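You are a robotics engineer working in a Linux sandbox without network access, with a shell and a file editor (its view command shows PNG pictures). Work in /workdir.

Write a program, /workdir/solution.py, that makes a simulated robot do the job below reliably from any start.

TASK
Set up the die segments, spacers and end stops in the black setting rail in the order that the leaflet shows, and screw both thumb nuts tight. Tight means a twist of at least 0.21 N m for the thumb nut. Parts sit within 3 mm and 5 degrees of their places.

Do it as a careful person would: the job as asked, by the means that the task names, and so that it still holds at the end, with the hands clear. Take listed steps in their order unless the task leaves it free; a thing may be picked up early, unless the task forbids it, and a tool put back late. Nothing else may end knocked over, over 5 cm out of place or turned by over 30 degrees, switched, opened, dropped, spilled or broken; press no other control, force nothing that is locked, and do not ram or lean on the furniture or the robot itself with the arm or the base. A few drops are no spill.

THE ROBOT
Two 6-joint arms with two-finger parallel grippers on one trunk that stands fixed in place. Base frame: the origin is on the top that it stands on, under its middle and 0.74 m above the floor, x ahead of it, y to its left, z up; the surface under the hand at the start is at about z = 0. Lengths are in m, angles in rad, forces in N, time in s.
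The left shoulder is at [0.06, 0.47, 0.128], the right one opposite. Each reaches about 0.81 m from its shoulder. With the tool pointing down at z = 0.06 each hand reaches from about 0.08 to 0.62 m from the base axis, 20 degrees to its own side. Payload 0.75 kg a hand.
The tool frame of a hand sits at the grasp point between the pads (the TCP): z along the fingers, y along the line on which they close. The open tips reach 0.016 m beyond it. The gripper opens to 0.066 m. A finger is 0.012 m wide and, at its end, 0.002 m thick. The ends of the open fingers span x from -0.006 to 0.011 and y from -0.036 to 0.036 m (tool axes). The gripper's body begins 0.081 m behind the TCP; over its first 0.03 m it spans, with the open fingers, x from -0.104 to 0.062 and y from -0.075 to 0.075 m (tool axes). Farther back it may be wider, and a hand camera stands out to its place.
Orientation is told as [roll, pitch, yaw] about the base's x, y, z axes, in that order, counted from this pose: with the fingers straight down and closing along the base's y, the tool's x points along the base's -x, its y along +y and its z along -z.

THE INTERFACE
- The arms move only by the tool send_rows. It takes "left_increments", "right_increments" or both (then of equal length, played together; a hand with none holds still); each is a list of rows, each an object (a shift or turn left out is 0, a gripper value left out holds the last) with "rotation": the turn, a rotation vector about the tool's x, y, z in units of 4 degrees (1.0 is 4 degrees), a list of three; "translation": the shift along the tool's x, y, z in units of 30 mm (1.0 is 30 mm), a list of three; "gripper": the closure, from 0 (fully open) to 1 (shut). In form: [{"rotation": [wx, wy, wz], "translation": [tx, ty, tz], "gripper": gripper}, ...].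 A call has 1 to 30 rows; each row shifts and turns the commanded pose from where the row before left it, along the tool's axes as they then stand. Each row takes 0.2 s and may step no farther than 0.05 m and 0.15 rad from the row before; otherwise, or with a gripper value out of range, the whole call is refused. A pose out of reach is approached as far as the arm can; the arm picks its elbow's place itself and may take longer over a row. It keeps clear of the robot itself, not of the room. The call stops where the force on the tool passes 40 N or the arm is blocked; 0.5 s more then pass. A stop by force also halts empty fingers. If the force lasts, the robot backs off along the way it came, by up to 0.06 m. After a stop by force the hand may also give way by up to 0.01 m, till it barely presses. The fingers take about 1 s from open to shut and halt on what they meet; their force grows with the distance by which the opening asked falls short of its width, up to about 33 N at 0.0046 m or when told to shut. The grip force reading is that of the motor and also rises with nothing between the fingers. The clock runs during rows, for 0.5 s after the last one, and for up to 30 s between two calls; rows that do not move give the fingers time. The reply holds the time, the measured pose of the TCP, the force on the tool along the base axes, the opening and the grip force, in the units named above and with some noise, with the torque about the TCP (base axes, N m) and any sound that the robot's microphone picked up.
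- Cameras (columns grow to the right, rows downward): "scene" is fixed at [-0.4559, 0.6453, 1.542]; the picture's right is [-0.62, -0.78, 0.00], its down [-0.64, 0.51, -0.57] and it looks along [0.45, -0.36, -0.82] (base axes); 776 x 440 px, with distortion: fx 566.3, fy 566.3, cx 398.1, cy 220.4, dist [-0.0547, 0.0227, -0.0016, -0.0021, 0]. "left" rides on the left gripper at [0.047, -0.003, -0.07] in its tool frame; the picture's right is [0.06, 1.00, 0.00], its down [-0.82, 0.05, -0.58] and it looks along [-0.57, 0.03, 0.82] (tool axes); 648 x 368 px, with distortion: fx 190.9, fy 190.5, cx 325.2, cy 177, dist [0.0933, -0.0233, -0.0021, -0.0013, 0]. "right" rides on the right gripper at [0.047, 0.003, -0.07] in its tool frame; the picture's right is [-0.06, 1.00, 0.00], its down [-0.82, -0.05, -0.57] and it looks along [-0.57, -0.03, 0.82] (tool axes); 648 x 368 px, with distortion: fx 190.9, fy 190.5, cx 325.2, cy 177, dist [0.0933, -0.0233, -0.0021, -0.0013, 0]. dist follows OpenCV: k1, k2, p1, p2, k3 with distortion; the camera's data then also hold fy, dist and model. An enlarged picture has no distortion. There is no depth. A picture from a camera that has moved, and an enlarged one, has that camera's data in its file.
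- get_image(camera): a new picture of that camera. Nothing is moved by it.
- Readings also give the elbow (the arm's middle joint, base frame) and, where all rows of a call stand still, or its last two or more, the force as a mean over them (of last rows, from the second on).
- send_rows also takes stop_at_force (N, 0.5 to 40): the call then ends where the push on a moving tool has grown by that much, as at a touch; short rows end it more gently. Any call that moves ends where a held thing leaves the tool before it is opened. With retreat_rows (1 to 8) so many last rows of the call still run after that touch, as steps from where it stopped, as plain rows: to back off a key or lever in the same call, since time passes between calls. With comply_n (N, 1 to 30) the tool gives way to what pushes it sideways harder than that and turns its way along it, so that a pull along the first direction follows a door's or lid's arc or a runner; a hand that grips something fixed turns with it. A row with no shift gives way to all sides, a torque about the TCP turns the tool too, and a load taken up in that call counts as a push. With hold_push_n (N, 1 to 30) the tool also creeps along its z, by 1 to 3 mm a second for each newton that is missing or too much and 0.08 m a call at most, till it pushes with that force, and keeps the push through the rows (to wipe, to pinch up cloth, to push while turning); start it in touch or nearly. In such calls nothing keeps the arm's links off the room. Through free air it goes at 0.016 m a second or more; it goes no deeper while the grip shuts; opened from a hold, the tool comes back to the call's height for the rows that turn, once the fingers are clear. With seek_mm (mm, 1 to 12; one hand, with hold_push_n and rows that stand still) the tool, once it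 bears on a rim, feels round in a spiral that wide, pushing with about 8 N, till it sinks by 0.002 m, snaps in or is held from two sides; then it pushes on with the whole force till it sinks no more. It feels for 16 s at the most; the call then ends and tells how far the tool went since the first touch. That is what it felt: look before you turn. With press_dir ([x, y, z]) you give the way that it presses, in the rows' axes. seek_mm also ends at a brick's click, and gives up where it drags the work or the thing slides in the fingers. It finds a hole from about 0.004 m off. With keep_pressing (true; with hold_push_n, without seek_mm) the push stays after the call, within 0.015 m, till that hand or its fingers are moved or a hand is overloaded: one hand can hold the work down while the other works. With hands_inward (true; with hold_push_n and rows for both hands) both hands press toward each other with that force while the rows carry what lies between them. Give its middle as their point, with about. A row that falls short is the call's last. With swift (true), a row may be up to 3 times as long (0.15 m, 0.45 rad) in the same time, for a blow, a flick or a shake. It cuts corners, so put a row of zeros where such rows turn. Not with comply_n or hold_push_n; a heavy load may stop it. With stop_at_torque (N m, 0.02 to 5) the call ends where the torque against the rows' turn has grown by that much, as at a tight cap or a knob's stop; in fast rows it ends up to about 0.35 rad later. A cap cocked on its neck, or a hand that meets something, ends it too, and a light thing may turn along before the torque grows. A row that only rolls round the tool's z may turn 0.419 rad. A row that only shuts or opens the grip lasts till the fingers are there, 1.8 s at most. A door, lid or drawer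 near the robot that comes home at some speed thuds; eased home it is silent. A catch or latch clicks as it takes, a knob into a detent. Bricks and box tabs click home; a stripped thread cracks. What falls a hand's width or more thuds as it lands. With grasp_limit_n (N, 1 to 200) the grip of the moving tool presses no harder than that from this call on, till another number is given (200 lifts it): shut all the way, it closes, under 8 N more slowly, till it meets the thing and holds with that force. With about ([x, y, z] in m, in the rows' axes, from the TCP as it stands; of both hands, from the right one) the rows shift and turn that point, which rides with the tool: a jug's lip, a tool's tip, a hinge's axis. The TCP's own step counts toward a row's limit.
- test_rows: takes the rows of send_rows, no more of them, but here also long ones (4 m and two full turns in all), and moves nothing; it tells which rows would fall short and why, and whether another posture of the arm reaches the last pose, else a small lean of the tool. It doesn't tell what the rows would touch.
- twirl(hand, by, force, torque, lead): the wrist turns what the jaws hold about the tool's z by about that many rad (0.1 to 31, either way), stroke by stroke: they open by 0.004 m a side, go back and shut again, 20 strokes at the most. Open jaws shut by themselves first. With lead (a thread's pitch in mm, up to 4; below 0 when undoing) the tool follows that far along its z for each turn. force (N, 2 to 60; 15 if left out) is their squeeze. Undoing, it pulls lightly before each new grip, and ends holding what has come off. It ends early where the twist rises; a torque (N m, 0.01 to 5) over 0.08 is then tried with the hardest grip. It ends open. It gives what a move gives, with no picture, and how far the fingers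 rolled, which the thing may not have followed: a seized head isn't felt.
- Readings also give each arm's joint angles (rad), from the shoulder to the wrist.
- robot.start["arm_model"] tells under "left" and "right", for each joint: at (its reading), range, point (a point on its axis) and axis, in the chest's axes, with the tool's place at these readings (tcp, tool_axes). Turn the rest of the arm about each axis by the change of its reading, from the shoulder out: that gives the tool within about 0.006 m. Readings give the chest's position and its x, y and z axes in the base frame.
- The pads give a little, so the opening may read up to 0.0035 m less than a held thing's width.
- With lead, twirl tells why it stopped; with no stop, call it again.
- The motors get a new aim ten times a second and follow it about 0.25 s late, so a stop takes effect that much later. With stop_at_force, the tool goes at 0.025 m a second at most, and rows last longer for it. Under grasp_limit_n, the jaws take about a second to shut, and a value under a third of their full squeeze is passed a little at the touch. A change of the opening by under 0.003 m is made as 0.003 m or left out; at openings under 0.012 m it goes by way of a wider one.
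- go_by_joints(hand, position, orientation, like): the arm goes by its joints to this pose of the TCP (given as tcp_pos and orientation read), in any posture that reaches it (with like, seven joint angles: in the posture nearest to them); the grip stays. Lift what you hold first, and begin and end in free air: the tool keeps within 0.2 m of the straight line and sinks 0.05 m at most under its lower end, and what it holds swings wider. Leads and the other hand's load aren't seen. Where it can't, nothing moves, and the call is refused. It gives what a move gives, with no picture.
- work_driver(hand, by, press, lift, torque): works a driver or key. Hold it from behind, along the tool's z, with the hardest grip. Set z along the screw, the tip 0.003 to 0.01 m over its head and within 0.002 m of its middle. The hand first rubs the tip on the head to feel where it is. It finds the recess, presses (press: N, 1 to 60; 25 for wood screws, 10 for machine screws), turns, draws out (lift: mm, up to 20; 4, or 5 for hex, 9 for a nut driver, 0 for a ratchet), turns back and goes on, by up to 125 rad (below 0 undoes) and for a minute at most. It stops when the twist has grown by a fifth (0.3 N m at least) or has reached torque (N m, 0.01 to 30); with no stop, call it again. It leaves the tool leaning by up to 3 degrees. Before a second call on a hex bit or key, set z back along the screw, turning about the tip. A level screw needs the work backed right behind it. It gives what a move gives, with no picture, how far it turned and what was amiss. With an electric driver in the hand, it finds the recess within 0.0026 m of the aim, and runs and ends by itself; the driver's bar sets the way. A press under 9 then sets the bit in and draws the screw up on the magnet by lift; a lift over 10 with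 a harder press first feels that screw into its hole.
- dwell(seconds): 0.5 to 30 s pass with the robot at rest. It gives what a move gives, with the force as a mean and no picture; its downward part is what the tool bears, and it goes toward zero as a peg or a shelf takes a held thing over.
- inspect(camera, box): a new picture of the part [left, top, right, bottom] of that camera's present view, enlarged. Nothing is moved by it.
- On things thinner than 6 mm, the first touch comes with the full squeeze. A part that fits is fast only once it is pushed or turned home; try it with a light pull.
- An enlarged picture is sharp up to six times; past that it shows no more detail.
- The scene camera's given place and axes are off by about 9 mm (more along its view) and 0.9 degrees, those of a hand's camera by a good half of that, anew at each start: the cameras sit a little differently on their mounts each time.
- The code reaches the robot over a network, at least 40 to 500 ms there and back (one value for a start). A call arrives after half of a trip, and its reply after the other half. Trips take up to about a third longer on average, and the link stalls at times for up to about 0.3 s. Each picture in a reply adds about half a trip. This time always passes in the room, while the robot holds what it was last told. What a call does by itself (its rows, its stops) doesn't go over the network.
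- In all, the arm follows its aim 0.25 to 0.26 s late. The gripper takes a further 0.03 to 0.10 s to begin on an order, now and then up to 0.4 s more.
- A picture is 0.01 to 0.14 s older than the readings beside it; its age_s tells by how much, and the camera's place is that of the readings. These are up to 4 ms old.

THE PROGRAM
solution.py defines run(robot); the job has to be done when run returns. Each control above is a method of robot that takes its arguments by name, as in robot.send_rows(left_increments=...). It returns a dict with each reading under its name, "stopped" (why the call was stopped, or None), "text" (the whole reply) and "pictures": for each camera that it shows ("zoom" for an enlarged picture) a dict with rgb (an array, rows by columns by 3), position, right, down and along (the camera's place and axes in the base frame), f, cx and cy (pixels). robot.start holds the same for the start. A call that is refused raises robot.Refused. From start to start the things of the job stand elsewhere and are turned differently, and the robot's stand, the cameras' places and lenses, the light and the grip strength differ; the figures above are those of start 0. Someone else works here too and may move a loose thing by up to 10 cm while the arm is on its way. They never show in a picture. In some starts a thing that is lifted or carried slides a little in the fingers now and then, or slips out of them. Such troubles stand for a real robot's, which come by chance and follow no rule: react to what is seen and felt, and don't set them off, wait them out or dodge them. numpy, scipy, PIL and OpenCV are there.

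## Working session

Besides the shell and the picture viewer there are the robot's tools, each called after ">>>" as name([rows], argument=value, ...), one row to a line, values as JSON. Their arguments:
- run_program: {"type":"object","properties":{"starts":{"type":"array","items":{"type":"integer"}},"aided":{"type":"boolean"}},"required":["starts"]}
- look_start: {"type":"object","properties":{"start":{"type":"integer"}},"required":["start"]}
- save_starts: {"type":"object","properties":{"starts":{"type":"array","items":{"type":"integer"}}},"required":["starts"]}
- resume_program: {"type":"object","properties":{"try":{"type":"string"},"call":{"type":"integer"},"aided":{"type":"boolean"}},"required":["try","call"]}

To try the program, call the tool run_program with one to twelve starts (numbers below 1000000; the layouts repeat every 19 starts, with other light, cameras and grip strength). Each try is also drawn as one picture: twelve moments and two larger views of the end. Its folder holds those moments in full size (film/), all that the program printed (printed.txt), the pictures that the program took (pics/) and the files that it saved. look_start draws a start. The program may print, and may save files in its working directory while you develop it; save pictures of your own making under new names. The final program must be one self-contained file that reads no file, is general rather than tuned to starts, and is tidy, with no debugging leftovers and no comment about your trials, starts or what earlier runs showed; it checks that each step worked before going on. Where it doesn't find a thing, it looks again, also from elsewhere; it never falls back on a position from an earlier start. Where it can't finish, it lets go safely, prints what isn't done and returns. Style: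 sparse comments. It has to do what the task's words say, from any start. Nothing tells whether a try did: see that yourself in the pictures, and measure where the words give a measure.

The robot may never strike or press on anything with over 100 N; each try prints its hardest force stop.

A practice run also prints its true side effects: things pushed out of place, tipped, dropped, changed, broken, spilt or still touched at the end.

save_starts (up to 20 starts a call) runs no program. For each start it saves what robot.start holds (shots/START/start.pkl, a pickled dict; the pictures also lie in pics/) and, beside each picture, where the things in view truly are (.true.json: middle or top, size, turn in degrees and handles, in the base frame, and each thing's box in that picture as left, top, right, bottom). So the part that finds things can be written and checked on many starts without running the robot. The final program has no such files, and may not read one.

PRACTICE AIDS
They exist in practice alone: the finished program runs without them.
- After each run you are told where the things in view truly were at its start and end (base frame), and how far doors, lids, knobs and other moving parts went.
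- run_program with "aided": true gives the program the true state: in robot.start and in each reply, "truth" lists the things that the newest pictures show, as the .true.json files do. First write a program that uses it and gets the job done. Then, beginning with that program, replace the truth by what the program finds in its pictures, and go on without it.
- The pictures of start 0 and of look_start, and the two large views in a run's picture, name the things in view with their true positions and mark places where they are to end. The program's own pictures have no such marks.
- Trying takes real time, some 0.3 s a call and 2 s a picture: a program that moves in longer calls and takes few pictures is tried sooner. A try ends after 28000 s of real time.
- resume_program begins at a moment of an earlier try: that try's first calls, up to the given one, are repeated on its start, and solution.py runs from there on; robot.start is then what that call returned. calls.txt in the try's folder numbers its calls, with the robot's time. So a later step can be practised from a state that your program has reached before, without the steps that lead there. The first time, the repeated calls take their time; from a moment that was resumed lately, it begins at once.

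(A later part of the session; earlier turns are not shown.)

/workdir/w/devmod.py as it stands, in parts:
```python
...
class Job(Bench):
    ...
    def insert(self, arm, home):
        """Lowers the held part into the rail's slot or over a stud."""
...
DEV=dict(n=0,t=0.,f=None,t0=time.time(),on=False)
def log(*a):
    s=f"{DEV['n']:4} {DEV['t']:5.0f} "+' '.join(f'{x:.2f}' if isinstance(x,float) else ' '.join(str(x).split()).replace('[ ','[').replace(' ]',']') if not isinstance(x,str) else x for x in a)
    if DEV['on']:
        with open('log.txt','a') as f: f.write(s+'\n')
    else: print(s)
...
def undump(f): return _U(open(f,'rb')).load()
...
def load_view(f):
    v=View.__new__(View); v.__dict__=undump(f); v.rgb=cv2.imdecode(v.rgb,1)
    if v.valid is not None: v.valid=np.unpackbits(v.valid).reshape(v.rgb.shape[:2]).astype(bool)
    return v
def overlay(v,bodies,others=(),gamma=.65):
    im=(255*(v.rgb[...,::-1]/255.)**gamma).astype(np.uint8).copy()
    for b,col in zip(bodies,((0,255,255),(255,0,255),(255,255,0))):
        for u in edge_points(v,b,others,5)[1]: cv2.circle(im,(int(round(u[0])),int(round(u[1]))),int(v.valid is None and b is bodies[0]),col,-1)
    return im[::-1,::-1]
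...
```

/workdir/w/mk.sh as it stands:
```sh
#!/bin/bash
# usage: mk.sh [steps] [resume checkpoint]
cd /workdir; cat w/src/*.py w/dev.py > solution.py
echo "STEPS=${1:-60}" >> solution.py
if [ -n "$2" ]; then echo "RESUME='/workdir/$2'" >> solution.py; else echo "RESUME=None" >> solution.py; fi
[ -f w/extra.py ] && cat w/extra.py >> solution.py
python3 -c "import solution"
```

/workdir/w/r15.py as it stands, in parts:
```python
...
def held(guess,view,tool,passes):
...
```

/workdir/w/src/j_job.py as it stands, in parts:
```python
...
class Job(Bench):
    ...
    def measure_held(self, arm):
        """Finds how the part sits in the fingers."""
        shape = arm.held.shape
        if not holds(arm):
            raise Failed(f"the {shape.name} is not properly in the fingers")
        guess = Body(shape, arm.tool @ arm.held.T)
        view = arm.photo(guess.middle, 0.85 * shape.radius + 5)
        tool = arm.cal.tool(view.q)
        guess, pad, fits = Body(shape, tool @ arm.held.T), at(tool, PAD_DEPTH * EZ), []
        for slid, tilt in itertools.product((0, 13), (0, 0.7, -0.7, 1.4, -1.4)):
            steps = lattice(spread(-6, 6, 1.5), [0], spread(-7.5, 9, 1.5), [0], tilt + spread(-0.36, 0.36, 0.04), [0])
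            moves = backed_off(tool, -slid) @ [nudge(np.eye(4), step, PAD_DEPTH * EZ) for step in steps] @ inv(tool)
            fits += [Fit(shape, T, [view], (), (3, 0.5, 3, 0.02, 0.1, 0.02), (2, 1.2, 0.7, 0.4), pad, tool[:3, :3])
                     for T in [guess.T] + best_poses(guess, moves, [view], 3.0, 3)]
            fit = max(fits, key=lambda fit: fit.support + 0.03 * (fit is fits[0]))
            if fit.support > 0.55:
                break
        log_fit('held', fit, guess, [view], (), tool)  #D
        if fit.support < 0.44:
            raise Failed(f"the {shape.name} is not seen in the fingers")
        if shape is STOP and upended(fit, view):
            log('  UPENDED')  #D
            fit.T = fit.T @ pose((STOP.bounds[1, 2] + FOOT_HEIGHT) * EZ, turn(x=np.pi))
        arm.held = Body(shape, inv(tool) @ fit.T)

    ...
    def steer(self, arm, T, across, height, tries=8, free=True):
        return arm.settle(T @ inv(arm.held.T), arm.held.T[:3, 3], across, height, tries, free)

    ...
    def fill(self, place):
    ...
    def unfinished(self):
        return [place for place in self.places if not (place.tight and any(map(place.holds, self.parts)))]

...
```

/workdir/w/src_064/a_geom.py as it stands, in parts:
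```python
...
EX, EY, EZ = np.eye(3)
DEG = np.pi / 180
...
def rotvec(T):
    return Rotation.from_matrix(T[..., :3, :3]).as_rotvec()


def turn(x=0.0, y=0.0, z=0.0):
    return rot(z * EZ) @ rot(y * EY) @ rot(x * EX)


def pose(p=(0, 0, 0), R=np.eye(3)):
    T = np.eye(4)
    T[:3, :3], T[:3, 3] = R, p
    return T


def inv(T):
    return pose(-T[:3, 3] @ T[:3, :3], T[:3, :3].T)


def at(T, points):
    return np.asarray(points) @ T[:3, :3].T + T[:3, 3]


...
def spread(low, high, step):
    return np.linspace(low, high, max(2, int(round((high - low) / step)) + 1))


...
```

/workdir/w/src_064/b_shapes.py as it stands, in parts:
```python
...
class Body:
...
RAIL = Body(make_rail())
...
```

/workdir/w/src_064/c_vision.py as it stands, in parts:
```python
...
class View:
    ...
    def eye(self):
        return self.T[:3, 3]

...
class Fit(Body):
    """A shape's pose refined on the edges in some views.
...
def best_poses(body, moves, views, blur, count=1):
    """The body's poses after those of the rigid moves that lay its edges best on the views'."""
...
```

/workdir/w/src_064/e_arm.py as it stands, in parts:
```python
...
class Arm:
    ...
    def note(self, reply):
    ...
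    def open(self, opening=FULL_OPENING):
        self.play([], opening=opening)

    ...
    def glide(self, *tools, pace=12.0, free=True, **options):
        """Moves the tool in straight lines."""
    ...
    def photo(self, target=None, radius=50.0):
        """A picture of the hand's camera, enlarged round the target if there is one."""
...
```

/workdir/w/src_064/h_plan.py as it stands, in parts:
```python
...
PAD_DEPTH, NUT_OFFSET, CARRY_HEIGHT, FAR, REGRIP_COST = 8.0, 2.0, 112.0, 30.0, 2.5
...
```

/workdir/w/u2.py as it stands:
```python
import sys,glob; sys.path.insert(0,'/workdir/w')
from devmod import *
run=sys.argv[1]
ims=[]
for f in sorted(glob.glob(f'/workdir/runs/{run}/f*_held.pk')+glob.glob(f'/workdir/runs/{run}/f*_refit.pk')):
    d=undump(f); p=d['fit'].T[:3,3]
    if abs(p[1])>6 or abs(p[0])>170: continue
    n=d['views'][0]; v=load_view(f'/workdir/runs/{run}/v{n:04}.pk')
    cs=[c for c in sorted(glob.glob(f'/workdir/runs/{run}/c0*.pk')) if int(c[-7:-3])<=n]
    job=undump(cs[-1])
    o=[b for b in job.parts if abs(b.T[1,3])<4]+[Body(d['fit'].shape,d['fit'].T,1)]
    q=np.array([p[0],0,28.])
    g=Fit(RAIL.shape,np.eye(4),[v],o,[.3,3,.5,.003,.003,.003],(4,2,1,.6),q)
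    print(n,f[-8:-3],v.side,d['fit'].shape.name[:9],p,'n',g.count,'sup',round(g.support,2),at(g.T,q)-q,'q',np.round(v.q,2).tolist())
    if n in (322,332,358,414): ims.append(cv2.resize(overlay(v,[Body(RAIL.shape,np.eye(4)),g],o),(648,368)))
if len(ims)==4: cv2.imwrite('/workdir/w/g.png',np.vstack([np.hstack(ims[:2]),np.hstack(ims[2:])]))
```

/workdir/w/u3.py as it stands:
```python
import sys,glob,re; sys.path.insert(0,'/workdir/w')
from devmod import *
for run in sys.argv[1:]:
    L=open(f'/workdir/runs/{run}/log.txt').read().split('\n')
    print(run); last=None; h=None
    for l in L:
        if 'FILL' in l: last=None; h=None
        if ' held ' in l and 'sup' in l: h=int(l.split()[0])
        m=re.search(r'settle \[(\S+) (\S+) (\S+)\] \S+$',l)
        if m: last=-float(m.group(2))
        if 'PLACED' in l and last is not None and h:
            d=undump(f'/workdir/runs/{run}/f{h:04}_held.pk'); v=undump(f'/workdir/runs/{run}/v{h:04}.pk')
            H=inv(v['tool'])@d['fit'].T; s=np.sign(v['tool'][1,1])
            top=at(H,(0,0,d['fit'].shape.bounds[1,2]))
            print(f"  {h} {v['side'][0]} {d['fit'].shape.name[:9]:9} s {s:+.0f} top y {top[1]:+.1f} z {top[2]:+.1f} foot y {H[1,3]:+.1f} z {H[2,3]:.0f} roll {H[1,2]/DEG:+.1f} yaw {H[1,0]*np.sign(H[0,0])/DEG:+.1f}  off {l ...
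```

```bash
cd /workdir && python3 - <<'E'
from PIL import Image
import glob
fs=['runs/067_start559/o0397_held.jpg','runs/067_start559/o0411_held.jpg']+[f for f in sorted(glob.glob('runs/067_start559/o01[89]*_held.jpg'))][-1:]+[f for f in sorted(glob.glob('runs/067_start559/o039*_refit.jpg'))]
print(fs)
im=Image.new('RGB',(1400,800))
for i,f in enumerate(fs[:4]):
    a=Image.open(f); print(a.size); a=a.crop((a.width*.25,0,a.width*.75,a.height*.8)); s=min(700/a.width,400/a.height); im.paste(a.resize((int(a.width*s),int(a.height*s)),Image.LANCZOS),((i%2)*700,(i//2)*400))
im.save('w/g.png')
E
grep -n "def make_fingers" -A25 w/src/b_shapes.py; grep -n "def add_channel" -A14 w/src/b_shapes.py; grep -n "^TANG" w/src/b_shapes.py
```

```text
['runs/067_start559/o0397_held.jpg', 'runs/067_start559/o0411_held.jpg', 'runs/067_start559/o0193_held.jpg', 'runs/067_start559/o0393_refit.jpg']
(648, 372)
(648, 372)
(648, 372)
(648, 372)
209:def make_fingers(opening):
210-    """The tool frame's origin lies between the fingers, 16 mm behind the middle of their tips."""
211-    fingers = Shape("fingers")
212-    tip = [(5, -0.15, 16), (-5, -0.15, 16), (5, 1.3, 16), (-5, 1.3, 16)]
213-    root = [(13, 4, -25), (-20, 4, -25), (13, 20, -25), (-20, 20, -25)]
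214-    heel = [(20, 7.5, -60), (-30, 7.5, -60), (20, 34, -40), (-25, 34, -40)]
215-    for s in (1, -1):
216-        p = (np.array(tip + root + heel) + opening / 2 * EY) * (1, s, 1)
217-        fingers.hull(p[:8]).hull(p[4:])
218-        fingers.edges += [(p[0], p[1]), (p[1], p[5]), (p[2], p[6])]
219-    return fingers
220-
221-
222-DIES = {(colour, length): make_die(colour, length) for colour in DIE_SIZES for length in (15, 25, 40, 60)}
223-SPACER, STOP, NUT = make_spacer(), make_stop(), make_nut()
224-RAIL = Body(make_rail())
225-RACKS = [Body(add_rack(Shape("rack", "grey"), x, x + 250)) for x in (-470, 220)]
226-FIXTURE = add_rack(add_rack(make_rail(), -470, -220), 220, 470)
227-PARTS = [*DIES.values(), SPACER, STOP, NUT]
228-LEAFLET = Shape("leaflet", "white").bar([(0, 0), (135, 265), (193, 0)], -210, 210)
229-POST = Shape("camera post").hull(circle(48, 0) + circle(48, 700))
230-PEDESTAL = Shape("arm base").hull(circle(117, 0, 8) + circle(117, 10, 8))
231-PEDESTAL.hull(circle(68, 0) + circle(68, 80)).hull(circle(55, 0) + circle(55, 160))
232-KEEP_OUT = Shape("room round an arm's base").hull(circle(108, 0, 24) + circle(108, 84, 24))
233-STRANGER = Shape("unknown thing").hull(circle(25, 0, 8) + circle(25, 60, 8))
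234-TABLE = np.array([[-600, -420], [600, 380]])
177:def add_channel(shape, x0, x1, middle):
178-    wall = [(24, 0), (24, 27.9), (7.9, 27.9), (6.8, 26.8)]
179-    shape.outline([(middle + y, z) for y, z in mirrored(wall + [(6.8, 10)])], x0, x1)
180-    shape.box((x0, x1), (middle - 24, middle + 24), (0, 10))
181-    for s in (1, -1):
182-        shape.bar([(middle + s * y, z) for y, z in wall + [(6.8, 0)]], x0, x1)
183-
184-
185-def make_rail():
186-    rail = Shape("rail")
187-    add_channel(rail, -190, 190, 0)
188-    rail.edges += [((-190, -24, z), (190, -24, z)) for z in (8, 24.6)]
189-    rail.edges.append(((-182, -24, 28), (-182, -9, 28)))
190-    for x, s in itertools.product((-120, 120), (1, -1)):
191-        lug = [(s * 24, 0), (s * 41.8, 0), (s * 41.8, 5.8), (s * 24, 5.8)]
133:TANG = [(5.5, 0), (6.2, 0.7)]
```

View /workdir/w/g.png

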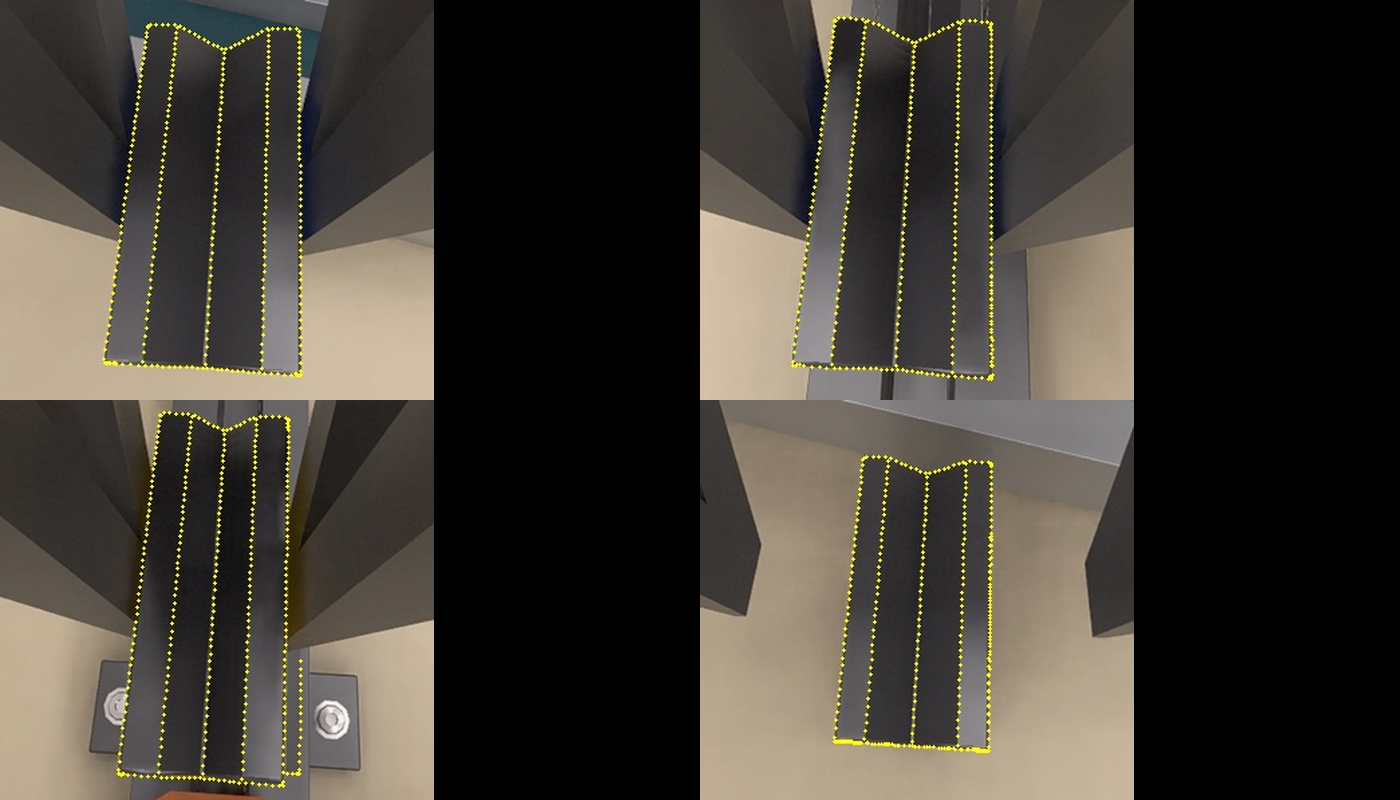

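```bash
cd /workdir && export OMP_NUM_THREADS=1 OPENBLAS_NUM_THREADS=1 && python3 w/u3.py 067_start559 067_start130; python3 w/u2.py 046_start317 | grep left | cut -c1-100 | tail -14;  awk '$1>=386 && $1<=404' runs/067_start559/log.txt | cut -c1-135; awk '$1>=393 && $1<=397 || $1>=461 && $1<=467' runs/067_start559/calls.log | cut -c1-230
```

```text
067_start559
  193 l yellow 40 s +1 top y +0.2 z -6.5 foot y -0.7 z 54 roll +0.9 yaw +0.1  off -0.1 -> true foot y -0.6
  214 l yellow 15 s +1 top y -0.2 z -7.6 foot y +0.6 z 53 roll -0.8 yaw -0.1  off +0.5 -> true foot y +0.1
  315 r yellow 25 s +1 top y -0.1 z -2.9 foot y -0.1 z 43 roll -0.0 yaw -0.3  off +0.3 -> true foot y -0.4
  343 l spacer    s +1 top y +0.1 z -3.7 foot y -0.0 z 39 roll +0.2 yaw -0.0  off -0.1 -> true foot y +0.1
  375 r blue 25 m s +1 top y +0.2 z -7.1 foot y -0.7 z 53 roll +0.8 yaw +0.1  off +0.1 -> true foot y -0.8
  459 l blue 40 m s -1 top y -0.1 z -7.4 foot y -2.4 z 52 roll +2.2 yaw -0.2  off +1.0 -> true foot y -1.4
067_start130
  237 l yellow 40 s +1 top y +0.3 z -6.4 foot y -0.5 z 55 roll +0.8 yaw -0.1  off -0.9 -> true foot y +0.4
  264 l yellow 15 s -1 top y -0.0 z -4.5 foot y +0.2 z 56 roll -0.2 yaw -0.1  off -0.1 -> true foot y +0.1
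  325 l yellow 25 s +1 top y +0.3 z -7.1 foot y -0.4 z 54 roll +0.7 yaw +0.3  off -1.2 -> true foot y +0.8
  350 l spacer    s +1 top y +0.3 z -2.4 foot y +0.1 z 40 roll +0.3 yaw +0.1  off -0.9 -> true foot y +1.0
  377 r blue 25 m s -1 top y +0.0 z -5.4 foot y +0.2 z 56 roll -0.2 yaw +0.3  off +0.5 -> true foot y +0.7
  407 l blue 40 m s +1 top y +0.1 z -6.5 foot y -0.1 z 54 roll +0.2 yaw -0.2  off -1.2 -> true foot y +1.1
271 refit left yellow 15 [-91.7  -0.6  12.9] n 122 sup 0.81 [-0.1 -0.8  0.2] q [-0.79, 0.35, 1.53, 0
278 refit left yellow 15 [-92.5  -0.5  12.4] n 120 sup 0.79 [ 0.1 -0.6 -0.2] q [-0.79, 0.36, 1.53, 0
295 _held left yellow 25 [-68.7   0.2  86.7] n 38 sup 0.84 [ 0.  -0.7  0.1] q [-0.83, 0.39, 1.33, 0.
305 refit left yellow 25 [-73.7  -0.7  12.1] n 114 sup 0.91 [-0.1 -0.7 -0.5] q [-0.81, 0.39, 1.46, 0
319 _held left spacer [-46.    1.6  88.2] n 79 sup 0.78 [-0.  -0.7 -0.1] q [-0.86, 0.47, 1.25, 0.06,
331 refit left spacer [-49.7  -1.2  11.9] n 117 sup 0.86 [-0.  -1.2 -0.6] q [-0.86, 0.48, 1.39, 0.05
380 _held left blue 40 m [ 9.2  0.2 87.3] n 29 sup 0.77 [-0.  -0.7  0.1] q [-0.93, 0.62, 0.95, 0.06,
389 refit left blue 40 m [ 4.3 -0.4 12.1] n 113 sup 0.91 [-0.  -0.9 -0.6] q [-0.92, 0.59, 1.11, 0.06
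403 _held left blue 15 m [38.7  0.3 88.6] n 76 sup 0.84 [ 0.1 -0.9 -0.1] q [-0.92, 0.59, 1.01, -0.06
419 refit left blue 15 m [32.  -0.3 12.3] n 181 sup 0.79 [ 0.1 -1.1 -0.7] q [-0.91, 0.57, 1.19, -0.0
540 refit left green 40  [121.4  -0.9  12.3] n 325 sup 0.78 [ 0.  -0.3  0.1] q [-0.84, 0.09, 1.53, 0
720 refit left thumb nut [160.    0.2  74.5] n 326 sup 0.77 [-0.  -0.7  0.2] q [-0.83, 0.08, 1.53, 0
766 refit left green 40  [122.7  -1.5  10.8] n 321 sup 0.78 [ 0.  -0.5  0.2] q [-0.83, 0.08, 1.53, 0
794 refit left green 40  [122.2  -2.   11.4] n 333 sup 0.77 [-0.  -0.3  0.1] q [-0.83, 0.07, 1.54, 0
 386   730     refit blue 25 m n 168 sup 0.94 moved [-0.9 0.1 -0.2] [0.1 0. -0.] at [-27.9 0.1 43.3]
 386   730   PLACED blue 25 mm die segment [-0.6 0.1 -0.2]
 386   730 CHECKPOINT real 580 cpu 70
 386   730 FILL blue 40 mm die segment [5. 0. 13.] from [-316.1 -108. 30.5] up [0. 0. 1.]
 386   730   picking left cost 2.06 grip z [-0.2 0. -1.] y [0. 1. 0.]
 393   745     refit blue 40 m n 261 sup 0.98 moved [0.1 -0.1 0.2] [-0.3 -0.4 -0.2] at [-316. -108.1 30.7]
 393   745     settle [-0.9 0.4 -3.1] [-0.2 0. 0.] [4.2 6.8 4.8 -1.7 -8.5 6.2] [-0.2 0.1 3.7]
 394   747     settle [0.7 -0.7 0.4] [0. -0.1 -0.3] [-2.6 -2.1 0.8 -1.5 -0.1 3.4] [1.1 0.6 3.6]
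 395   749   gripped 19.60 20.00
 397   752     held blue 40 m n 210 sup 0.89 moved [0.7 -0.5 -0.7] [1.1 0.1 0.1] at [-316.7 -107.3 142.5]
 397   752   to [5.3 0. 13.] [0. 0. 1.] True
 400   758     held blue 40 m n 211 sup 0.95 moved [-0.4 -0.5 0.] [0.9 -0.4 0.2] at [8.1 -1.5 115.2]
 400   758     settle [2. -0.6 1.] [-0.9 -0.5 0.] [4.7 13.2 -26.4 -17.4 14.6 0.3] [-10.2 13.9 -7.9]
 401   760     settle [0.3 -1.1 -0.1] [-0.2 -0.1 -0.1] [-0.1 -0.3 0.9 -4.2 0.6 0.7] [-10.6 14. -6.9]
 402   762     settle [1. 0.7 1.7] [0.7 -0.4 -0.2] [-2.4 -11.3 16.1 5.2 -17.8 2.6] [1.2 -1.5 0.2]
 403   764     settle [0.8 0.4 3.3] [0.1 -0.2 0.1] [-0.3 -1.1 -8.5 0.6 5.6 -2.1] [10.1 -15.2 -0.3]
 404   765     settle [0.3 -0.4 -1.2] [-0.1 -0. 0.1] [0. 2.2 -0.1 -2. -1.1 -2.] [-1.5 2.2 -7.1]
393 744.8 left inspect [-315.72, -106.39, 84.92] q [-0.6146, -0.1066, 2.2063, -0.2327, 1.1506, -0.7679] c [-0.6147, -0.104, 2.2048, -0.2348, 1.1488, -0.7722] w 43.8 None F [-0.2, 0.1, 3.7]
394 747.4 left send_rows [-317.16, -105.25, 53.42] q [-0.6088, -0.04, 2.2561, -0.2415, 1.0398, -0.7475] c [-0.6071, -0.0392, 2.2569, -0.2479, 1.0358, -0.7457] w 43.8 0.2 F [1.1, 0.6, 3.6]
395 749.2 left send_rows [-317.36, -105.47, 53.22] q [-0.608, -0.0402, 2.2573, -0.2426, 1.0393, -0.7479] c [-0.6071, -0.0392, 2.2569, -0.2479, 1.0358, -0.7457] w 19.6 32.6 F [0.0, 0.3, 6.7]
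396 751.8 left send_rows [-317.41, -104.4, 164.91] q [-0.6015, -0.2066, 2.0229, -0.2218, 1.4389, -0.8084] c [-0.6007, -0.2394, 2.0101, -0.2216, 1.4427, -0.812] w 19.6 33.0 F [1.5, -0.5, -8.1]
397 751.8 left inspect [-317.41, -104.4, 164.91] q [-0.6015, -0.2066, 2.0229, -0.2218, 1.4389, -0.8084] c [-0.6007, -0.2394, 2.0101, -0.2216, 1.4427, -0.812] w 19.6 None F [1.5, -0.5, -8.1]
461 848.6 left send_rows [8.75, 3.13, 82.88] q [-0.9561, 0.7886, 0.8355, -0.2345, 1.3604, -2.5252] c [-0.9539, 0.7719, 0.8373, -0.2384, 1.3502, -2.5256] w 19.6 33.2 F [-0.7, 1.1, -0.8]
462 850.2 left send_rows [7.7, 3.66, 78.59] q [-0.9542, 0.7847, 0.8574, -0.2358, 1.3408, -2.5207] c [-0.9545, 0.7204, 0.8553, -0.2397, 1.3326, -2.5227] w 19.6 33.3 F [11.2, -14.7, -2.6]
463 852.0 left send_rows [7.98, 3.89, 74.52] q [-0.9548, 0.7833, 0.874, -0.2347, 1.3206, -2.5197] c [-0.9565, 0.7441, 0.8672, -0.2392, 1.3193, -2.5236] w 19.6 33.4 F [6.4, -7.8, -1.3]
464 853.5 left send_rows [6.3, 3.95, 66.57] q [-0.9534, 0.7779, 0.9109, -0.2354, 1.2867, -2.5119] c [-0.9523, 0.7198, 0.9, -0.2424, 1.2911, -2.5139] w 19.6 33.0 F [10.8, -15.6, -3.4]
465 854.6 left send_rows [3.36, 3.83, 66.76] q [-0.9499, 0.7673, 0.93, -0.2385, 1.2807, -2.5047] c [-0.9484, 0.7066, 0.9249, -0.2435, 1.2785, -2.5086] w 19.6 33.5 F [12.0, -15.2, -2.5]
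466 856.2 left send_rows [2.75, 3.53, 73.19] q [-0.9497, 0.7499, 0.9417, -0.2386, 1.2755, -2.5049] c [-0.9484, 0.7066, 0.9249, -0.2435, 1.2785, -2.5086] w 44.6 0.0 F [-0.7, 0.9, -3.3]
467 858.0 left send_rows [3.45, 3.94, 116.88] q [-0.9484, 0.7212, 0.8506, -0.237, 1.3759, -2.5213] c [-0.9473, 0.6779, 0.8298, -0.2359, 1.3804, -2.5262] w 44.6 0.1 F [-0.7, 0.9, -4.2]
```

```bash
cd /workdir && for r in 066 067; do awk '/FILL yellow 40/{f=1} /FILL blue 25/{f=0} f' runs/${r}_start559/log.txt | grep -E 'dip|PLACED|settle \[[^]]*\] [-0-9.]+$' | cut -c1-100; done; python3 - <<'E'
import sys; sys.path.insert(0,'/workdir/w')
from devmod import *
ims=[]
for n in (397,411,459,468):
    v=load_view(f'/workdir/runs/067_start559/v{n:04}.pk')
    a=(255*np.clip(v.rgb[::-1,::-1,::-1]/160.,0,1)**.6).astype(np.uint8)[:, 200:440]
    ims.append(cv2.resize(a,None,fx=1.6,fy=1.6,interpolation=cv2.INTER_CUBIC))
cv2.imwrite('/workdir/w/g.png',np.hstack([i[:590] for i in ims]))
E
```

```text
 188   393     dip [-0.2 -0.5 -1.7] [0. 0. -2.] [1. -1.2 0.7]
 189   395     dip [0.1 -0.1 -5.9] [0.1 0.3 -5.7] [1.7 -2.6 -0.9]
 191   398     settle [-0.7 0.1 -1.6] 0.00
 192   399     settle [-0.3 0.2 -1.2] -0.27
 195   403   PLACED yellow 40 mm die segment [-1. 0.1 -0.2]
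 214   434     dip [0.1 0.4 -2.1] [0. 0. -2.] [0.2 -1.5 1.5]
 215   436     dip [-0. -0.1 -6.] [-0.1 -0.2 -6.1] [2.4 -2.1 1.9]
 217   439     settle [0.4 -0. 0.8] 0.00
 220   442   PLACED yellow 15 mm die segment [0.6 -0.3 -0.]
 242   481     dip [-0.5 0.2 -2.8] [0. 0. -2.] [-3.8 5.4 -3.4]
 243   483     dip [1. 0.3 -7.2] [0.3 -0.1 -6.8] [-1. 2. 0.6]
 245   486     settle [-0. -0.5 -0.9] 0.00
 248   489   PLACED yellow 25 mm die segment [0.6 -0.1 -0.3]
 268   523     dip [0.1 0.9 -3.] [0. 0. -2.] [-0.1 1.7 1.]
 269   525     dip [-1. 2. -7.6] [-0.1 -0.6 -7.] [4.1 -3.7 2.6]
 271   528     settle [0.9 -2.1 0.4] 0.00
 272   529     settle [1.3 -1.9 0.4] 0.38
 273   530     settle [1.1 -2. 0.2] 0.92
 274   531     settle [0.8 -1.9 0.2] 1.36
 275   532     settle [-1.1 -2.1 0.3] 1.70
 276   533     settle [0.4 -2. 0.6] 1.25
 279   537   PLACED spacer [-1. 0.6 0.1]
 195   405     dip [-1. -0.2 -5.] [0. 0. -2.] [3.7 -6.1 -1.3]
 197   408     settle [-2.5 -0.3 -0.4] 0.00
 198   409     settle [-0.1 0.1 -0.3] -0.98
 201   412   PLACED yellow 40 mm die segment [-0.4 -0.3 -0.2]
 218   441     dip [-0.5 0.9 -2.1] [0. 0. -2.] [1.1 -1.9 2.3]
 219   443     dip [1.6 0.5 -3.1] [0.3 -0.5 -6.1] [2.3 -4.2 1.]
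 220   445     dip [1.2 0.4 -6.4] [-0.7 -0.9 -7.6] [5.4 -7. -0.9]
 222   448     settle [-1.2 -0.7 0.1] 0.00
 223   449     settle [-1.2 -0.7 0.2] -0.50
 224   450     settle [-0.5 -0.5 0.2] -0.96
 227   454   PLACED yellow 15 mm die segment [1. 0. 0.]
 237   468     settle [-0.8 -0.2 -0.3] 0.00
 240   472   PLACED yellow 15 mm die segment [1.4 0.2 -0.2]
 250   486     settle [-0.8 0.1 -0.3] 0.00
 253   490   PLACED yellow 15 mm die segment [0.6 -0.6 0.]
 319   620     dip [-0.1 -0.2 -1.1] [0. 0. -2.] [2. 2. 1.5]
 320   621     dip [-0.2 0.7 -4.5] [0.1 0.1 -5.1] [1.3 2.6 1.6]
 322   624     settle [1. -0.6 -0.7] 0.00
 323   625     settle [1. -0.5 -1.] 0.41
 324   626     settle [0.3 -0.3 -0.8] 0.79
 327   630   PLACED yellow 25 mm die segment [-1.1 0.1 -0.4]
 350   672     dip [1.7 -0.2 1.] [0. 0. -2.] [0.2 -0.1 2.3]
 351   673     dip [0.9 -0.7 -2.] [-1. 0.1 -3.] [4.8 -7.1 1.3]
 352   675     dip [0.3 0.1 -5.6] [-1.6 0.5 -6.5] [4.6 -7.4 1.]
 354   678     settle [-1.8 0.2 1.1] 0.00
 355   679     settle [-1.6 0. 0.8] -0.74
 356   680     settle [0.1 0.1 1.] -1.38
 359   683   PLACED spacer [0.5 0.1 -0.6]
```

View /workdir/w/g.png

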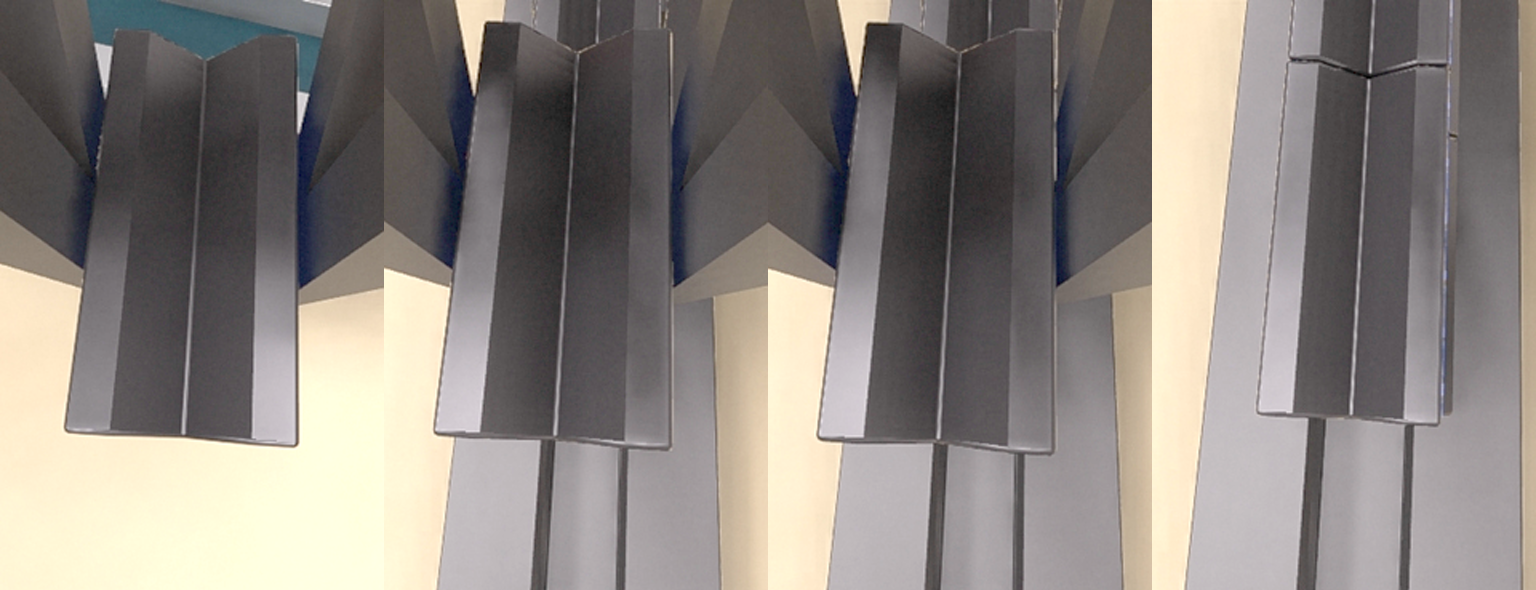

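```bash
cd /workdir && cat > w/extra.py <<'E'
def run(robot):
    DEV.update(robot=robot,on=True); cv2.setNumThreads(1)
    try:
        job=undump('/workdir/runs/067_start559/c0386.pk'); DEV['n']=386
        for a in job.arms: a.note(robot.start)
        def check(arm,tag):
            b=Body(arm.held.shape,arm.tool@arm.held.T,1)
            v=arm.photo(b.middle,45); o=[p for p in job.parts if abs(p.T[1,3])<4]+[b]; q=np.array([b.T[0,3],0,28.])
            T=best_poses(Body(RAIL.shape,np.eye(4)),np.array([pose(y*EY) for y in spread(-6,6,.3)]),[v],2.0)[0]
            g=Fit(RAIL.shape,T,[v],o,[.3,3,.5,.003,.003,.003],(2,1,.6),q)
            tool=arm.tool
            h=Fit(b.shape,b.T,[v],(),(3,2,3,.05,.1,.05),(2,1.2,.7,.4),at(tool,PAD_DEPTH*EZ),tool[:3,:3])
            log('CHECK',tag,'foot',b.T[:3,3],'tilt',rotvec(b.T@pose(R=turn(z=np.pi*(b.T[0,0]<0))))/DEG,'rail',g.count,float(g.support),at(g.T,q)-q,'held',float(h.support),h.T[:3,3]-b.T[:3,3],arm.force)
            cv2.imwrite(f'k{v.n:04}.jpg',overlay(v,[Body(RAIL.shape,np.eye(4))],o))
        def enter(self,arm,mouth):
            check(arm,'6')
            self.steer(arm, pose(3*EZ)@mouth,1.1,1.8); check(arm,'3')
            for z in (1,-2,-4,2,6,12):
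                arm.glide(pose(z*EZ)@mouth@inv(arm.held.T),pace=2,free=False); check(arm,f'z{z}')
                if z in (1,-4):
                    o=arm.other
                    if z==1:
                        b=arm.tool@arm.held.T
                    r=robot.inspect(camera='scene',box=[330,190,460,265])
            raise KeyError
        Job.enter=enter
        job.fill(job.unfinished()[0])
    except Exception:
        log(traceback.format_exc())
    print('\n'*3000)
E
w/mk.sh 3; mv w/extra.py w/extra_touch.py
```

```text
(no output)
```

>>> resume_program(try="067_start559", call=386, aided=true)

```text
start 559: the program ran to its end; ended at 785 s after 36 calls; force stops 0; side effects: ds blue40 is still touched; picture: runs/068_start559/film.png
truly, at the start (base frame, m): end stop middle [0.318, 0.412, 0.047], turned -90.0 degrees; long yellow die segment middle [0.26, -0.085, 0.031], turned -109.0 degrees; short yellow die segment middle [0.317, 0.349, 0.044], turned -90.0 degrees; middle yellow die segment middle [0.314, 0.495, 0.031], turned 139.0 degrees; spacer block middle [0.356, 0.295, 0.028], turned 3.0 degrees; middle blue die segment middle [0.241, -0.284, 0.031], turned -6.0 degrees; long blue die segment middle [0.252, 0.286, 0.031], turned 12.0 degrees; short blue die segment middle [0.402, 0.371, 0.044], turned -90.0 degrees; spacer block middle [0.235, -0.215, 0.022], turned 151.0 degrees; short green die segment middle [0.317, -0.408, 0.044], turned -90.0 degrees; middle green die segment middle [0.171, -0.158, 0.031], turned -122.0 degrees; long green die segment middle [0.471, -0.038, 0.031], turned -147.0 degrees; end stop middle [0.318, -0.472, 0.047], turned -90.0 degrees; thumb nut middle [0.119, 0.111, 0.009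], turned -54.0 degrees; thumb nut middle [0.2, -0.359, 0.009], turned 28.0 degrees; longest yellow die segment middle [0.402, 0.302, 0.044], turned -90.0 degrees
truly, at the end (base frame, m): end stop middle [0.36, 0.129, 0.047], turned -90.0 degrees; long yellow die segment middle [0.36, 0.091, 0.044], turned 90.0 degrees; middle yellow die segment middle [0.36, 0.043, 0.044], turned -90.0 degrees; spacer block middle [0.36, 0.02, 0.035], turned -90.0 degrees; middle blue die segment middle [0.36, -0.003, 0.044], turned -90.0 degrees; long blue die segment middle [0.358, -0.04, 0.072], turned 90.0 degrees; short blue die segment middle [0.402, 0.371, 0.044], turned -90.0 degrees; spacer block middle [0.235, -0.215, 0.022], turned 151.0 degrees; short green die segment middle [0.317, -0.408, 0.044], turned -90.0 degrees; middle green die segment middle [0.171, -0.158, 0.031], turned -122.0 degrees; long green die segment middle [0.471, -0.038, 0.031], turned -147.0 degrees; end stop middle [0.318, -0.472, 0.047], turned -90.0 degrees; thumb nut middle [0.36, 0.13, 0.083], turned -100.0 degrees; thumb nut middle [0.2, -0.359, 0.009], turned 28.0 degrees; longest green die segment middle [0.403, -0.46, 0.044], turned -90.0 degrees; leaflet middle [0.614, -0.066, 0.133], turned -90.0 degrees
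```

```bash
cd /workdir && cp w/final_064.py solution.py; d=$(ls -d runs/068*); echo $d; grep -E 'CHECK|held|Error|picking' $d/log.txt | cut -c1-190
```

```text
runs/068_start559
 386     0   picking left cost 2.06 grip z [-0.2 0. -1.] y [0. 1. 0.]
 397   752     held blue 40 m n 213 sup 0.91 moved [0.4 -0.5 -1.4] [1.4 -0. 0.1] at [-317. -107.5 142.6]
 400   758     held blue 40 m n 220 sup 0.94 moved [-0.5 -0.3 0.] [0.6 -0.7 0.2] at [7.9 -0.8 114.9]
 404   764 CHECK 6 foot [9.2 -1.4 27.9] tilt [-0.6 0.5 -0.1] rail 89 0.82 [0. 0.2 -0.1] held 0.89 [-0. -0.1 -0.3] [-3.5 3.9 -3.]
 408   768 CHECK 3 foot [11. 1.1 31.9] tilt [0.2 -0.1 -0.] rail 90 0.84 [0. 0.5 0.1] held 0.90 [-0.3 0.1 -0.2] [9.2 -13.6 -2.8]
 410   770 CHECK z1 foot [10.9 -1.1 29.4] tilt [-0.2 -0.1 -0.] rail 88 0.87 [0. 0.5 0.] held 0.91 [-0.2 0.2 -0.2] [4.7 -9.1 -1.5]
 412   773 CHECK z-2 foot [11.2 -0.5 27.8] tilt [0. -0.3 -0.] rail 87 0.84 [0. 0.3 -0.1] held 0.93 [-0.9 -1.3 -0.5] [4.7 -7.2 10.3]
 414   776 CHECK z-4 foot [11.5 -0.3 27.7] tilt [0.1 -0.4 -0.] rail 90 0.83 [0. 0.2 -0.2] held 0.94 [-0.7 -1.3 -0.5] [-4. 4.9 5.7]
 416   778 CHECK z2 foot [10.7 0.5 29.3] tilt [-0.1 0. -0.1] rail 86 0.82 [-0. 0.1 -0.3] held 0.94 [-1.1 -1.6 -0.6] [-8.4 11.5 -5.]
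 418   781 CHECK z6 foot [10.4 0.2 33.9] tilt [-0.2 0.1 0.1] rail 86 0.82 [0. 0.5 0.] held 0.94 [-0.9 -1. -0.1] [-0.3 1. -8.3]
 420   784 CHECK z12 foot [10. 0.4 40.5] tilt [-0.3 0.1 -0.] rail 92 0.80 [0. 0.2 0.] held 0.92 [-0.8 -1.5 0.] [-1. 0.1 -7.8]
    elif not (self.move(part, place) or self.clear_round(part) or self.move(part, place, Route.cramped_pickings)):
    raise KeyError
KeyError
```

```bash
cd /workdir && export OMP_NUM_THREADS=1 OPENBLAS_NUM_THREADS=1 && cat > w/u4.py <<'E'
import sys,glob,re,collections; sys.path.insert(0,'/workdir/w')
from devmod import *
G=collections.defaultdict(list)
for lf in sorted(glob.glob('/workdir/runs/0[4-6]*/log.txt')):
    run=lf.split('/')[-2]
    if int(run[:3])<43: continue
    h=None;np_=0;nd=0
    for l in open(lf):
        if 'FILL' in l: h=None;np_=0;nd=0
        if ' held ' in l and ' sup ' in l and nd==0: h=int(l.split()[0])
        if ' pass ' in l and ' 52 ' in l: np_+=1
        if ' dip ' in l and '[0. 0. -2.]' in l: nd+=1
        if ('PLACED' in l or 'TROUBLE' in l) and h and nd:
            try: d=undump(f'/workdir/runs/{run}/f{h:04}_held.pk'); v=undump(f'/workdir/runs/{run}/v{h:04}.pk')
            except Exception: continue
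            H=inv(v['tool'])@d['fit'].T; k=d['fit'].shape.name.split()[0]
            G[k,v['side']].append((H[1,2]/DEG,nd))
            if k=='end' and (int(run[:3])>=59): print(run,v['side'],f'roll {H[1,2]/DEG:+.1f} pitch {H[0,2]/DEG:+.1f} dips',nd,'passes',np_,l[11:50].strip())
            h=None
for k,v in sorted(G.items()):
    v=np.array(v); print(k,len(v),'roll mean %.2f sd %.2f max %.1f'%(v[:,0].mean(),v[:,0].std(),np.abs(v[:,0]).max()),'retries',(v[:,1]>1).sum())
E
python3 w/u4.py
```

```text
059_start410 left roll +0.7 pitch -0.8 dips 1 passes 0 PLACED end stop [-0.9 -0.1 0.2]
059_start410 right roll +0.0 pitch -0.1 dips 1 passes 0 PLACED end stop [-1. 0.1 0.7]
059_start540 left roll +0.3 pitch -0.3 dips 1 passes 0 PLACED end stop [-0.8 0.3 -0.]
059_start540 right roll -0.0 pitch -0.3 dips 1 passes 0 PLACED end stop [-0.6 -0.5 -0.]
059_start544 left roll -0.2 pitch +0.0 dips 1 passes 0 PLACED end stop [-0.9 0.2 0.1]
059_start544 right roll +0.2 pitch +0.1 dips 1 passes 0 PLACED end stop [-0.5 -0.3 0.1]
059_start547 left roll +0.3 pitch +0.0 dips 1 passes 0 PLACED end stop [-0.6 0.1 0.3]
059_start547 right roll -0.3 pitch -0.2 dips 1 passes 0 PLACED end stop [-0.4 -0.1 0.5]
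060_start410 left roll +1.1 pitch -0.3 dips 1 passes 4 PLACED end stop [-0.8 0.2 0.4]
060_start410 right roll -0.1 pitch -0.2 dips 1 passes 1 PLACED end stop [-0.9 -0.1 0.9]
060_start540 left roll +0.1 pitch -0.4 dips 1 passes 1 PLACED end stop [-1.5 0.2 -0.]
060_start540 right roll -0.3 pitch -0.0 dips 1 passes 2 PLACED end stop [-1.2 0.1 0.4]
060_start544 left roll -0.3 pitch -0.0 dips 1 passes 1 PLACED end stop [-1.3 -0.7 0.3]
060_start544 right roll -0.4 pitch -0.1 dips 1 passes 2 PLACED end stop [-1.3 0. 0.7]
060_start547 left roll +1.1 pitch +0.1 dips 1 passes 3 PLACED end stop [-0.6 0.2 0.3]
060_start547 right roll -0.4 pitch -0.3 dips 1 passes 1 PLACED end stop [-1.4 -0.8 0.5]
063_start410 left roll +1.3 pitch -0.4 dips 1 passes 5 PLACED end stop [-1.1 0. 0.4]
063_start410 right roll -0.4 pitch +0.1 dips 1 passes 1 PLACED end stop [-1.1 -0.7 0.8]
063_start540 left roll +0.1 pitch -0.3 dips 1 passes 1 PLACED end stop [-0.9 0.2 -0.1]
063_start540 right roll +0.2 pitch -0.2 dips 1 passes 1 PLACED end stop [-0.7 -0.3 0.3]
063_start544 left roll +1.3 pitch +0.0 dips 1 passes 1 PLACED end stop [-0.2 0.1 0.5]
063_start544 right roll +0.3 pitch +0.2 dips 1 passes 5 PLACED end stop [-0.3 0.1 0.4]
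063_start547 left roll +1.2 pitch -0.1 dips 1 passes 1 PLACED end stop [-0.4 0.3 0.3]
063_start547 right roll -0.2 pitch -0.2 dips 1 passes 1 PLACED end stop [-1.8 0.4 0.6]
066_start559 left roll -0.4 pitch +0.2 dips 1 passes 1 PLACED end stop [-1. 0.3 -0.]
067_start130 left roll +0.6 pitch +0.1 dips 1 passes 2 PLACED end stop [-1.1 -0.1 0.3]
067_start559 left roll -0.5 pitch +0.2 dips 1 passes 3 PLACED end stop [-1.2 0.6 -0.1]
('blue', 'left') 56 roll mean 0.06 sd 0.82 max 2.1 retries 3
('blue', 'right') 54 roll mean 0.20 sd 0.50 max 1.2 retries 0
('end', 'left') 43 roll mean 0.07 sd 0.80 max 2.0 retries 5
('end', 'right') 34 roll mean -0.02 sd 0.49 max 1.2 retries 0
('green', 'right') 104 roll mean 0.23 sd 0.70 max 1.9 retries 0
('spacer', 'left') 38 roll mean -0.08 sd 0.43 max 1.4 retries 0
('spacer', 'right') 34 roll mean 0.23 sd 0.38 max 0.8 retries 0
('thumb', 'left') 50 roll mean -0.02 sd 0.42 max 1.6 retries 12
('thumb', 'right') 33 roll mean 0.05 sd 0.29 max 1.0 retries 0
('yellow', 'left') 107 roll mean -0.12 sd 0.54 max 1.7 retries 1
('yellow', 'right') 4 roll mean 0.49 sd 0.54 max 1.3 retries 0
```

```bash
cd /workdir && sed -i 's/(3, 0.5, 3, 0.02, 0.1, 0.02)/(3, 0.5, 3, 0.01, 0.1, 0.02)/' w/src/j_job.py && diff -r w/src_064 w/src; w/mk.sh 60
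```

```text
diff -r w/src_064/j_job.py w/src/j_job.py
105c105
<             fits += [Fit(shape, T, [view], (), (3, 0.5, 3, 0.02, 0.1, 0.02), (2, 1.2, 0.7, 0.4), pad, tool[:3, :3])
---
>             fits += [Fit(shape, T, [view], (), (3, 0.5, 3, 0.01, 0.1, 0.02), (2, 1.2, 0.7, 0.4), pad, tool[:3, :3])
251c251
<         for probe in [0.5 * inward] + ring[:11] if on_stud else np.outer([0, 0, -1, 1, 0], EY):
---
>         for probe in [0.5 * inward] + ring[:11] if on_stud else np.outer([0, 0, -1.8, 1.8, 0, -3.5, 3.5], EY):
259a260,262
>             # The slot tells better than the camera where the foot is.
>             aside = (arm.tool @ arm.held.T)[1, 3]
>             arm.held.T = inv(arm.tool) @ pose((np.clip(aside, -1, 1) - aside) * EY) @ arm.tool @ arm.held.T
```

>>> run_program(starts=[559,410], aided=true)

```text
start 559: the program ran to its end; ended at 1273 s after 700 calls; force stops 0; side effects: none; picture: runs/069_start559/film.png
truly, at the start (base frame, m): end stop middle [0.318, 0.412, 0.047], turned -90.0 degrees; long yellow die segment middle [0.26, -0.085, 0.031], turned -109.0 degrees; short yellow die segment middle [0.317, 0.349, 0.044], turned -90.0 degrees; middle yellow die segment middle [0.314, 0.495, 0.031], turned 139.0 degrees; spacer block middle [0.356, 0.295, 0.028], turned 3.0 degrees; middle blue die segment middle [0.241, -0.284, 0.031], turned -6.0 degrees; long blue die segment middle [0.252, 0.286, 0.031], turned 12.0 degrees; short blue die segment middle [0.402, 0.371, 0.044], turned -90.0 degrees; spacer block middle [0.235, -0.215, 0.022], turned 151.0 degrees; short green die segment middle [0.317, -0.408, 0.044], turned -90.0 degrees; middle green die segment middle [0.171, -0.158, 0.031], turned -122.0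 degrees; long green die segment middle [0.471, -0.038, 0.031], turned -147.0 degrees; end stop middle [0.318, -0.472, 0.047], turned -90.0 degrees; thumb nut middle [0.119, 0.111, 0.009], turned -54.0 degrees; thumb nut middle [0.2, -0.359, 0.009], turned 28.0 degrees; longest yellow die segment middle [0.402, 0.302, 0.044], turned -90.0 degrees
truly, at the end (base frame, m): end stop middle [0.36, 0.129, 0.047], turned -90.0 degrees; long yellow die segment middle [0.36, 0.091, 0.044], turned 90.0 degrees; short yellow die segment middle [0.36, 0.064, 0.044], turned -90.0 degrees; middle yellow die segment middle [0.36, 0.044, 0.044], turned 90.0 degrees; spacer block middle [0.36, 0.021, 0.035], turned 90.0 degrees; middle blue die segment middle [0.36, -0.001, 0.044], turned -90.0 degrees; long blue die segment middle [0.36, -0.034, 0.044], turned 90.0 degrees; short blue die segment middle [0.36, -0.063, 0.044], turned 90.0 degrees; spacer block middle [0.36, -0.08, 0.035], turned -90.0 degrees; short green die segment middle [0.36, -0.098, 0.044], turned -90.0 degrees; middle green die segment middle [0.36, -0.118, 0.044], turned 90.0 degrees; long green die segment middle [0.36, -0.151, 0.044], turned -90.0 degrees; end stop middle [0.36, -0.191, 0.047], turned 90.0 degrees; thumb nut middle [0.36, 0.13, 0.083], turned -102.0 degrees; thumb nut middle [0.36, -0.19, 0.083], turned -58.0 degrees; longest green die segment middle [0.403, -0.46, 0.044], turned -90.0 degrees

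start 410: the program ran to its end; ended at 880 s after 593 calls; force stops 0; side effects: none; picture: runs/069_start410/film.png
truly, at the start (base frame, m): end stop middle [0.317, 0.412, 0.047], turned -90.0 degrees; long yellow die segment middle [0.419, 0.061, 0.031], turned 71.0 degrees; short yellow die segment middle [0.317, 0.349, 0.044], turned -90.0 degrees; middle yellow die segment middle [0.501, 0.43, 0.031], turned 150.0 degrees; spacer block middle [0.288, 0.173, 0.022], turned 101.0 degrees; middle blue die segment middle [0.476, -0.314, 0.031], turned -78.0 degrees; long blue die segment middle [0.452, -0.042, 0.031], turned 2.0 degrees; short blue die segment middle [0.402, 0.371, 0.044], turned -90.0 degrees; spacer block middle [0.454, -0.448, 0.022], turned 38.0 degrees; short green die segment middle [0.318, -0.408, 0.044], turned -90.0 degrees; middle green die segment middle [0.267, -0.507, 0.031], turned 1.0 degrees; long green die segment middle [0.241, -0.226, 0.031], turned 101.0 degrees; end stop middle [0.318, -0.472, 0.047], turned -90.0 degrees; thumb nut middle [0.215, -0.11, 0.009], turned 134.0 degrees; thumb nut middle [0.283, -0.06, 0.009], turned 118.0 degrees; longest blue die segment middle [0.403, -0.337, 0.044], turned -90.0 degrees
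truly, at the end (base frame, m): end stop middle [0.36, 0.129, 0.047], turned -90.0 degrees; long yellow die segment middle [0.36, 0.091, 0.044], turned 90.0 degrees; short yellow die segment middle [0.36, 0.063, 0.044], turned -90.0 degrees; middle yellow die segment middle [0.36, 0.042, 0.044], turned 90.0 degrees; spacer block middle [0.36, 0.02, 0.035], turned -90.0 degrees; middle blue die segment middle [0.36, -0.003, 0.044], turned 90.0 degrees; long blue die segment middle [0.36, -0.035, 0.044], turned 90.0 degrees; short blue die segment middle [0.36, -0.063, 0.044], turned -90.0 degrees; spacer block middle [0.36, -0.08, 0.035], turned 90.0 degrees; short green die segment middle [0.36, -0.099, 0.044], turned 90.0 degrees; middle green die segment middle [0.36, -0.119, 0.044], turned -90.0 degrees; long green die segment middle [0.36, -0.151, 0.044], turned -90.0 degrees; end stop middle [0.36, -0.19, 0.047], turned 90.0 degrees; thumb nut middle [0.36, -0.19, 0.083], turned 91.0 degrees; thumb nut middle [0.36, 0.13, 0.083], turned 162.0 degrees; longest green die segment middle [0.403, -0.46, 0.044], turned -90.0 degrees
```

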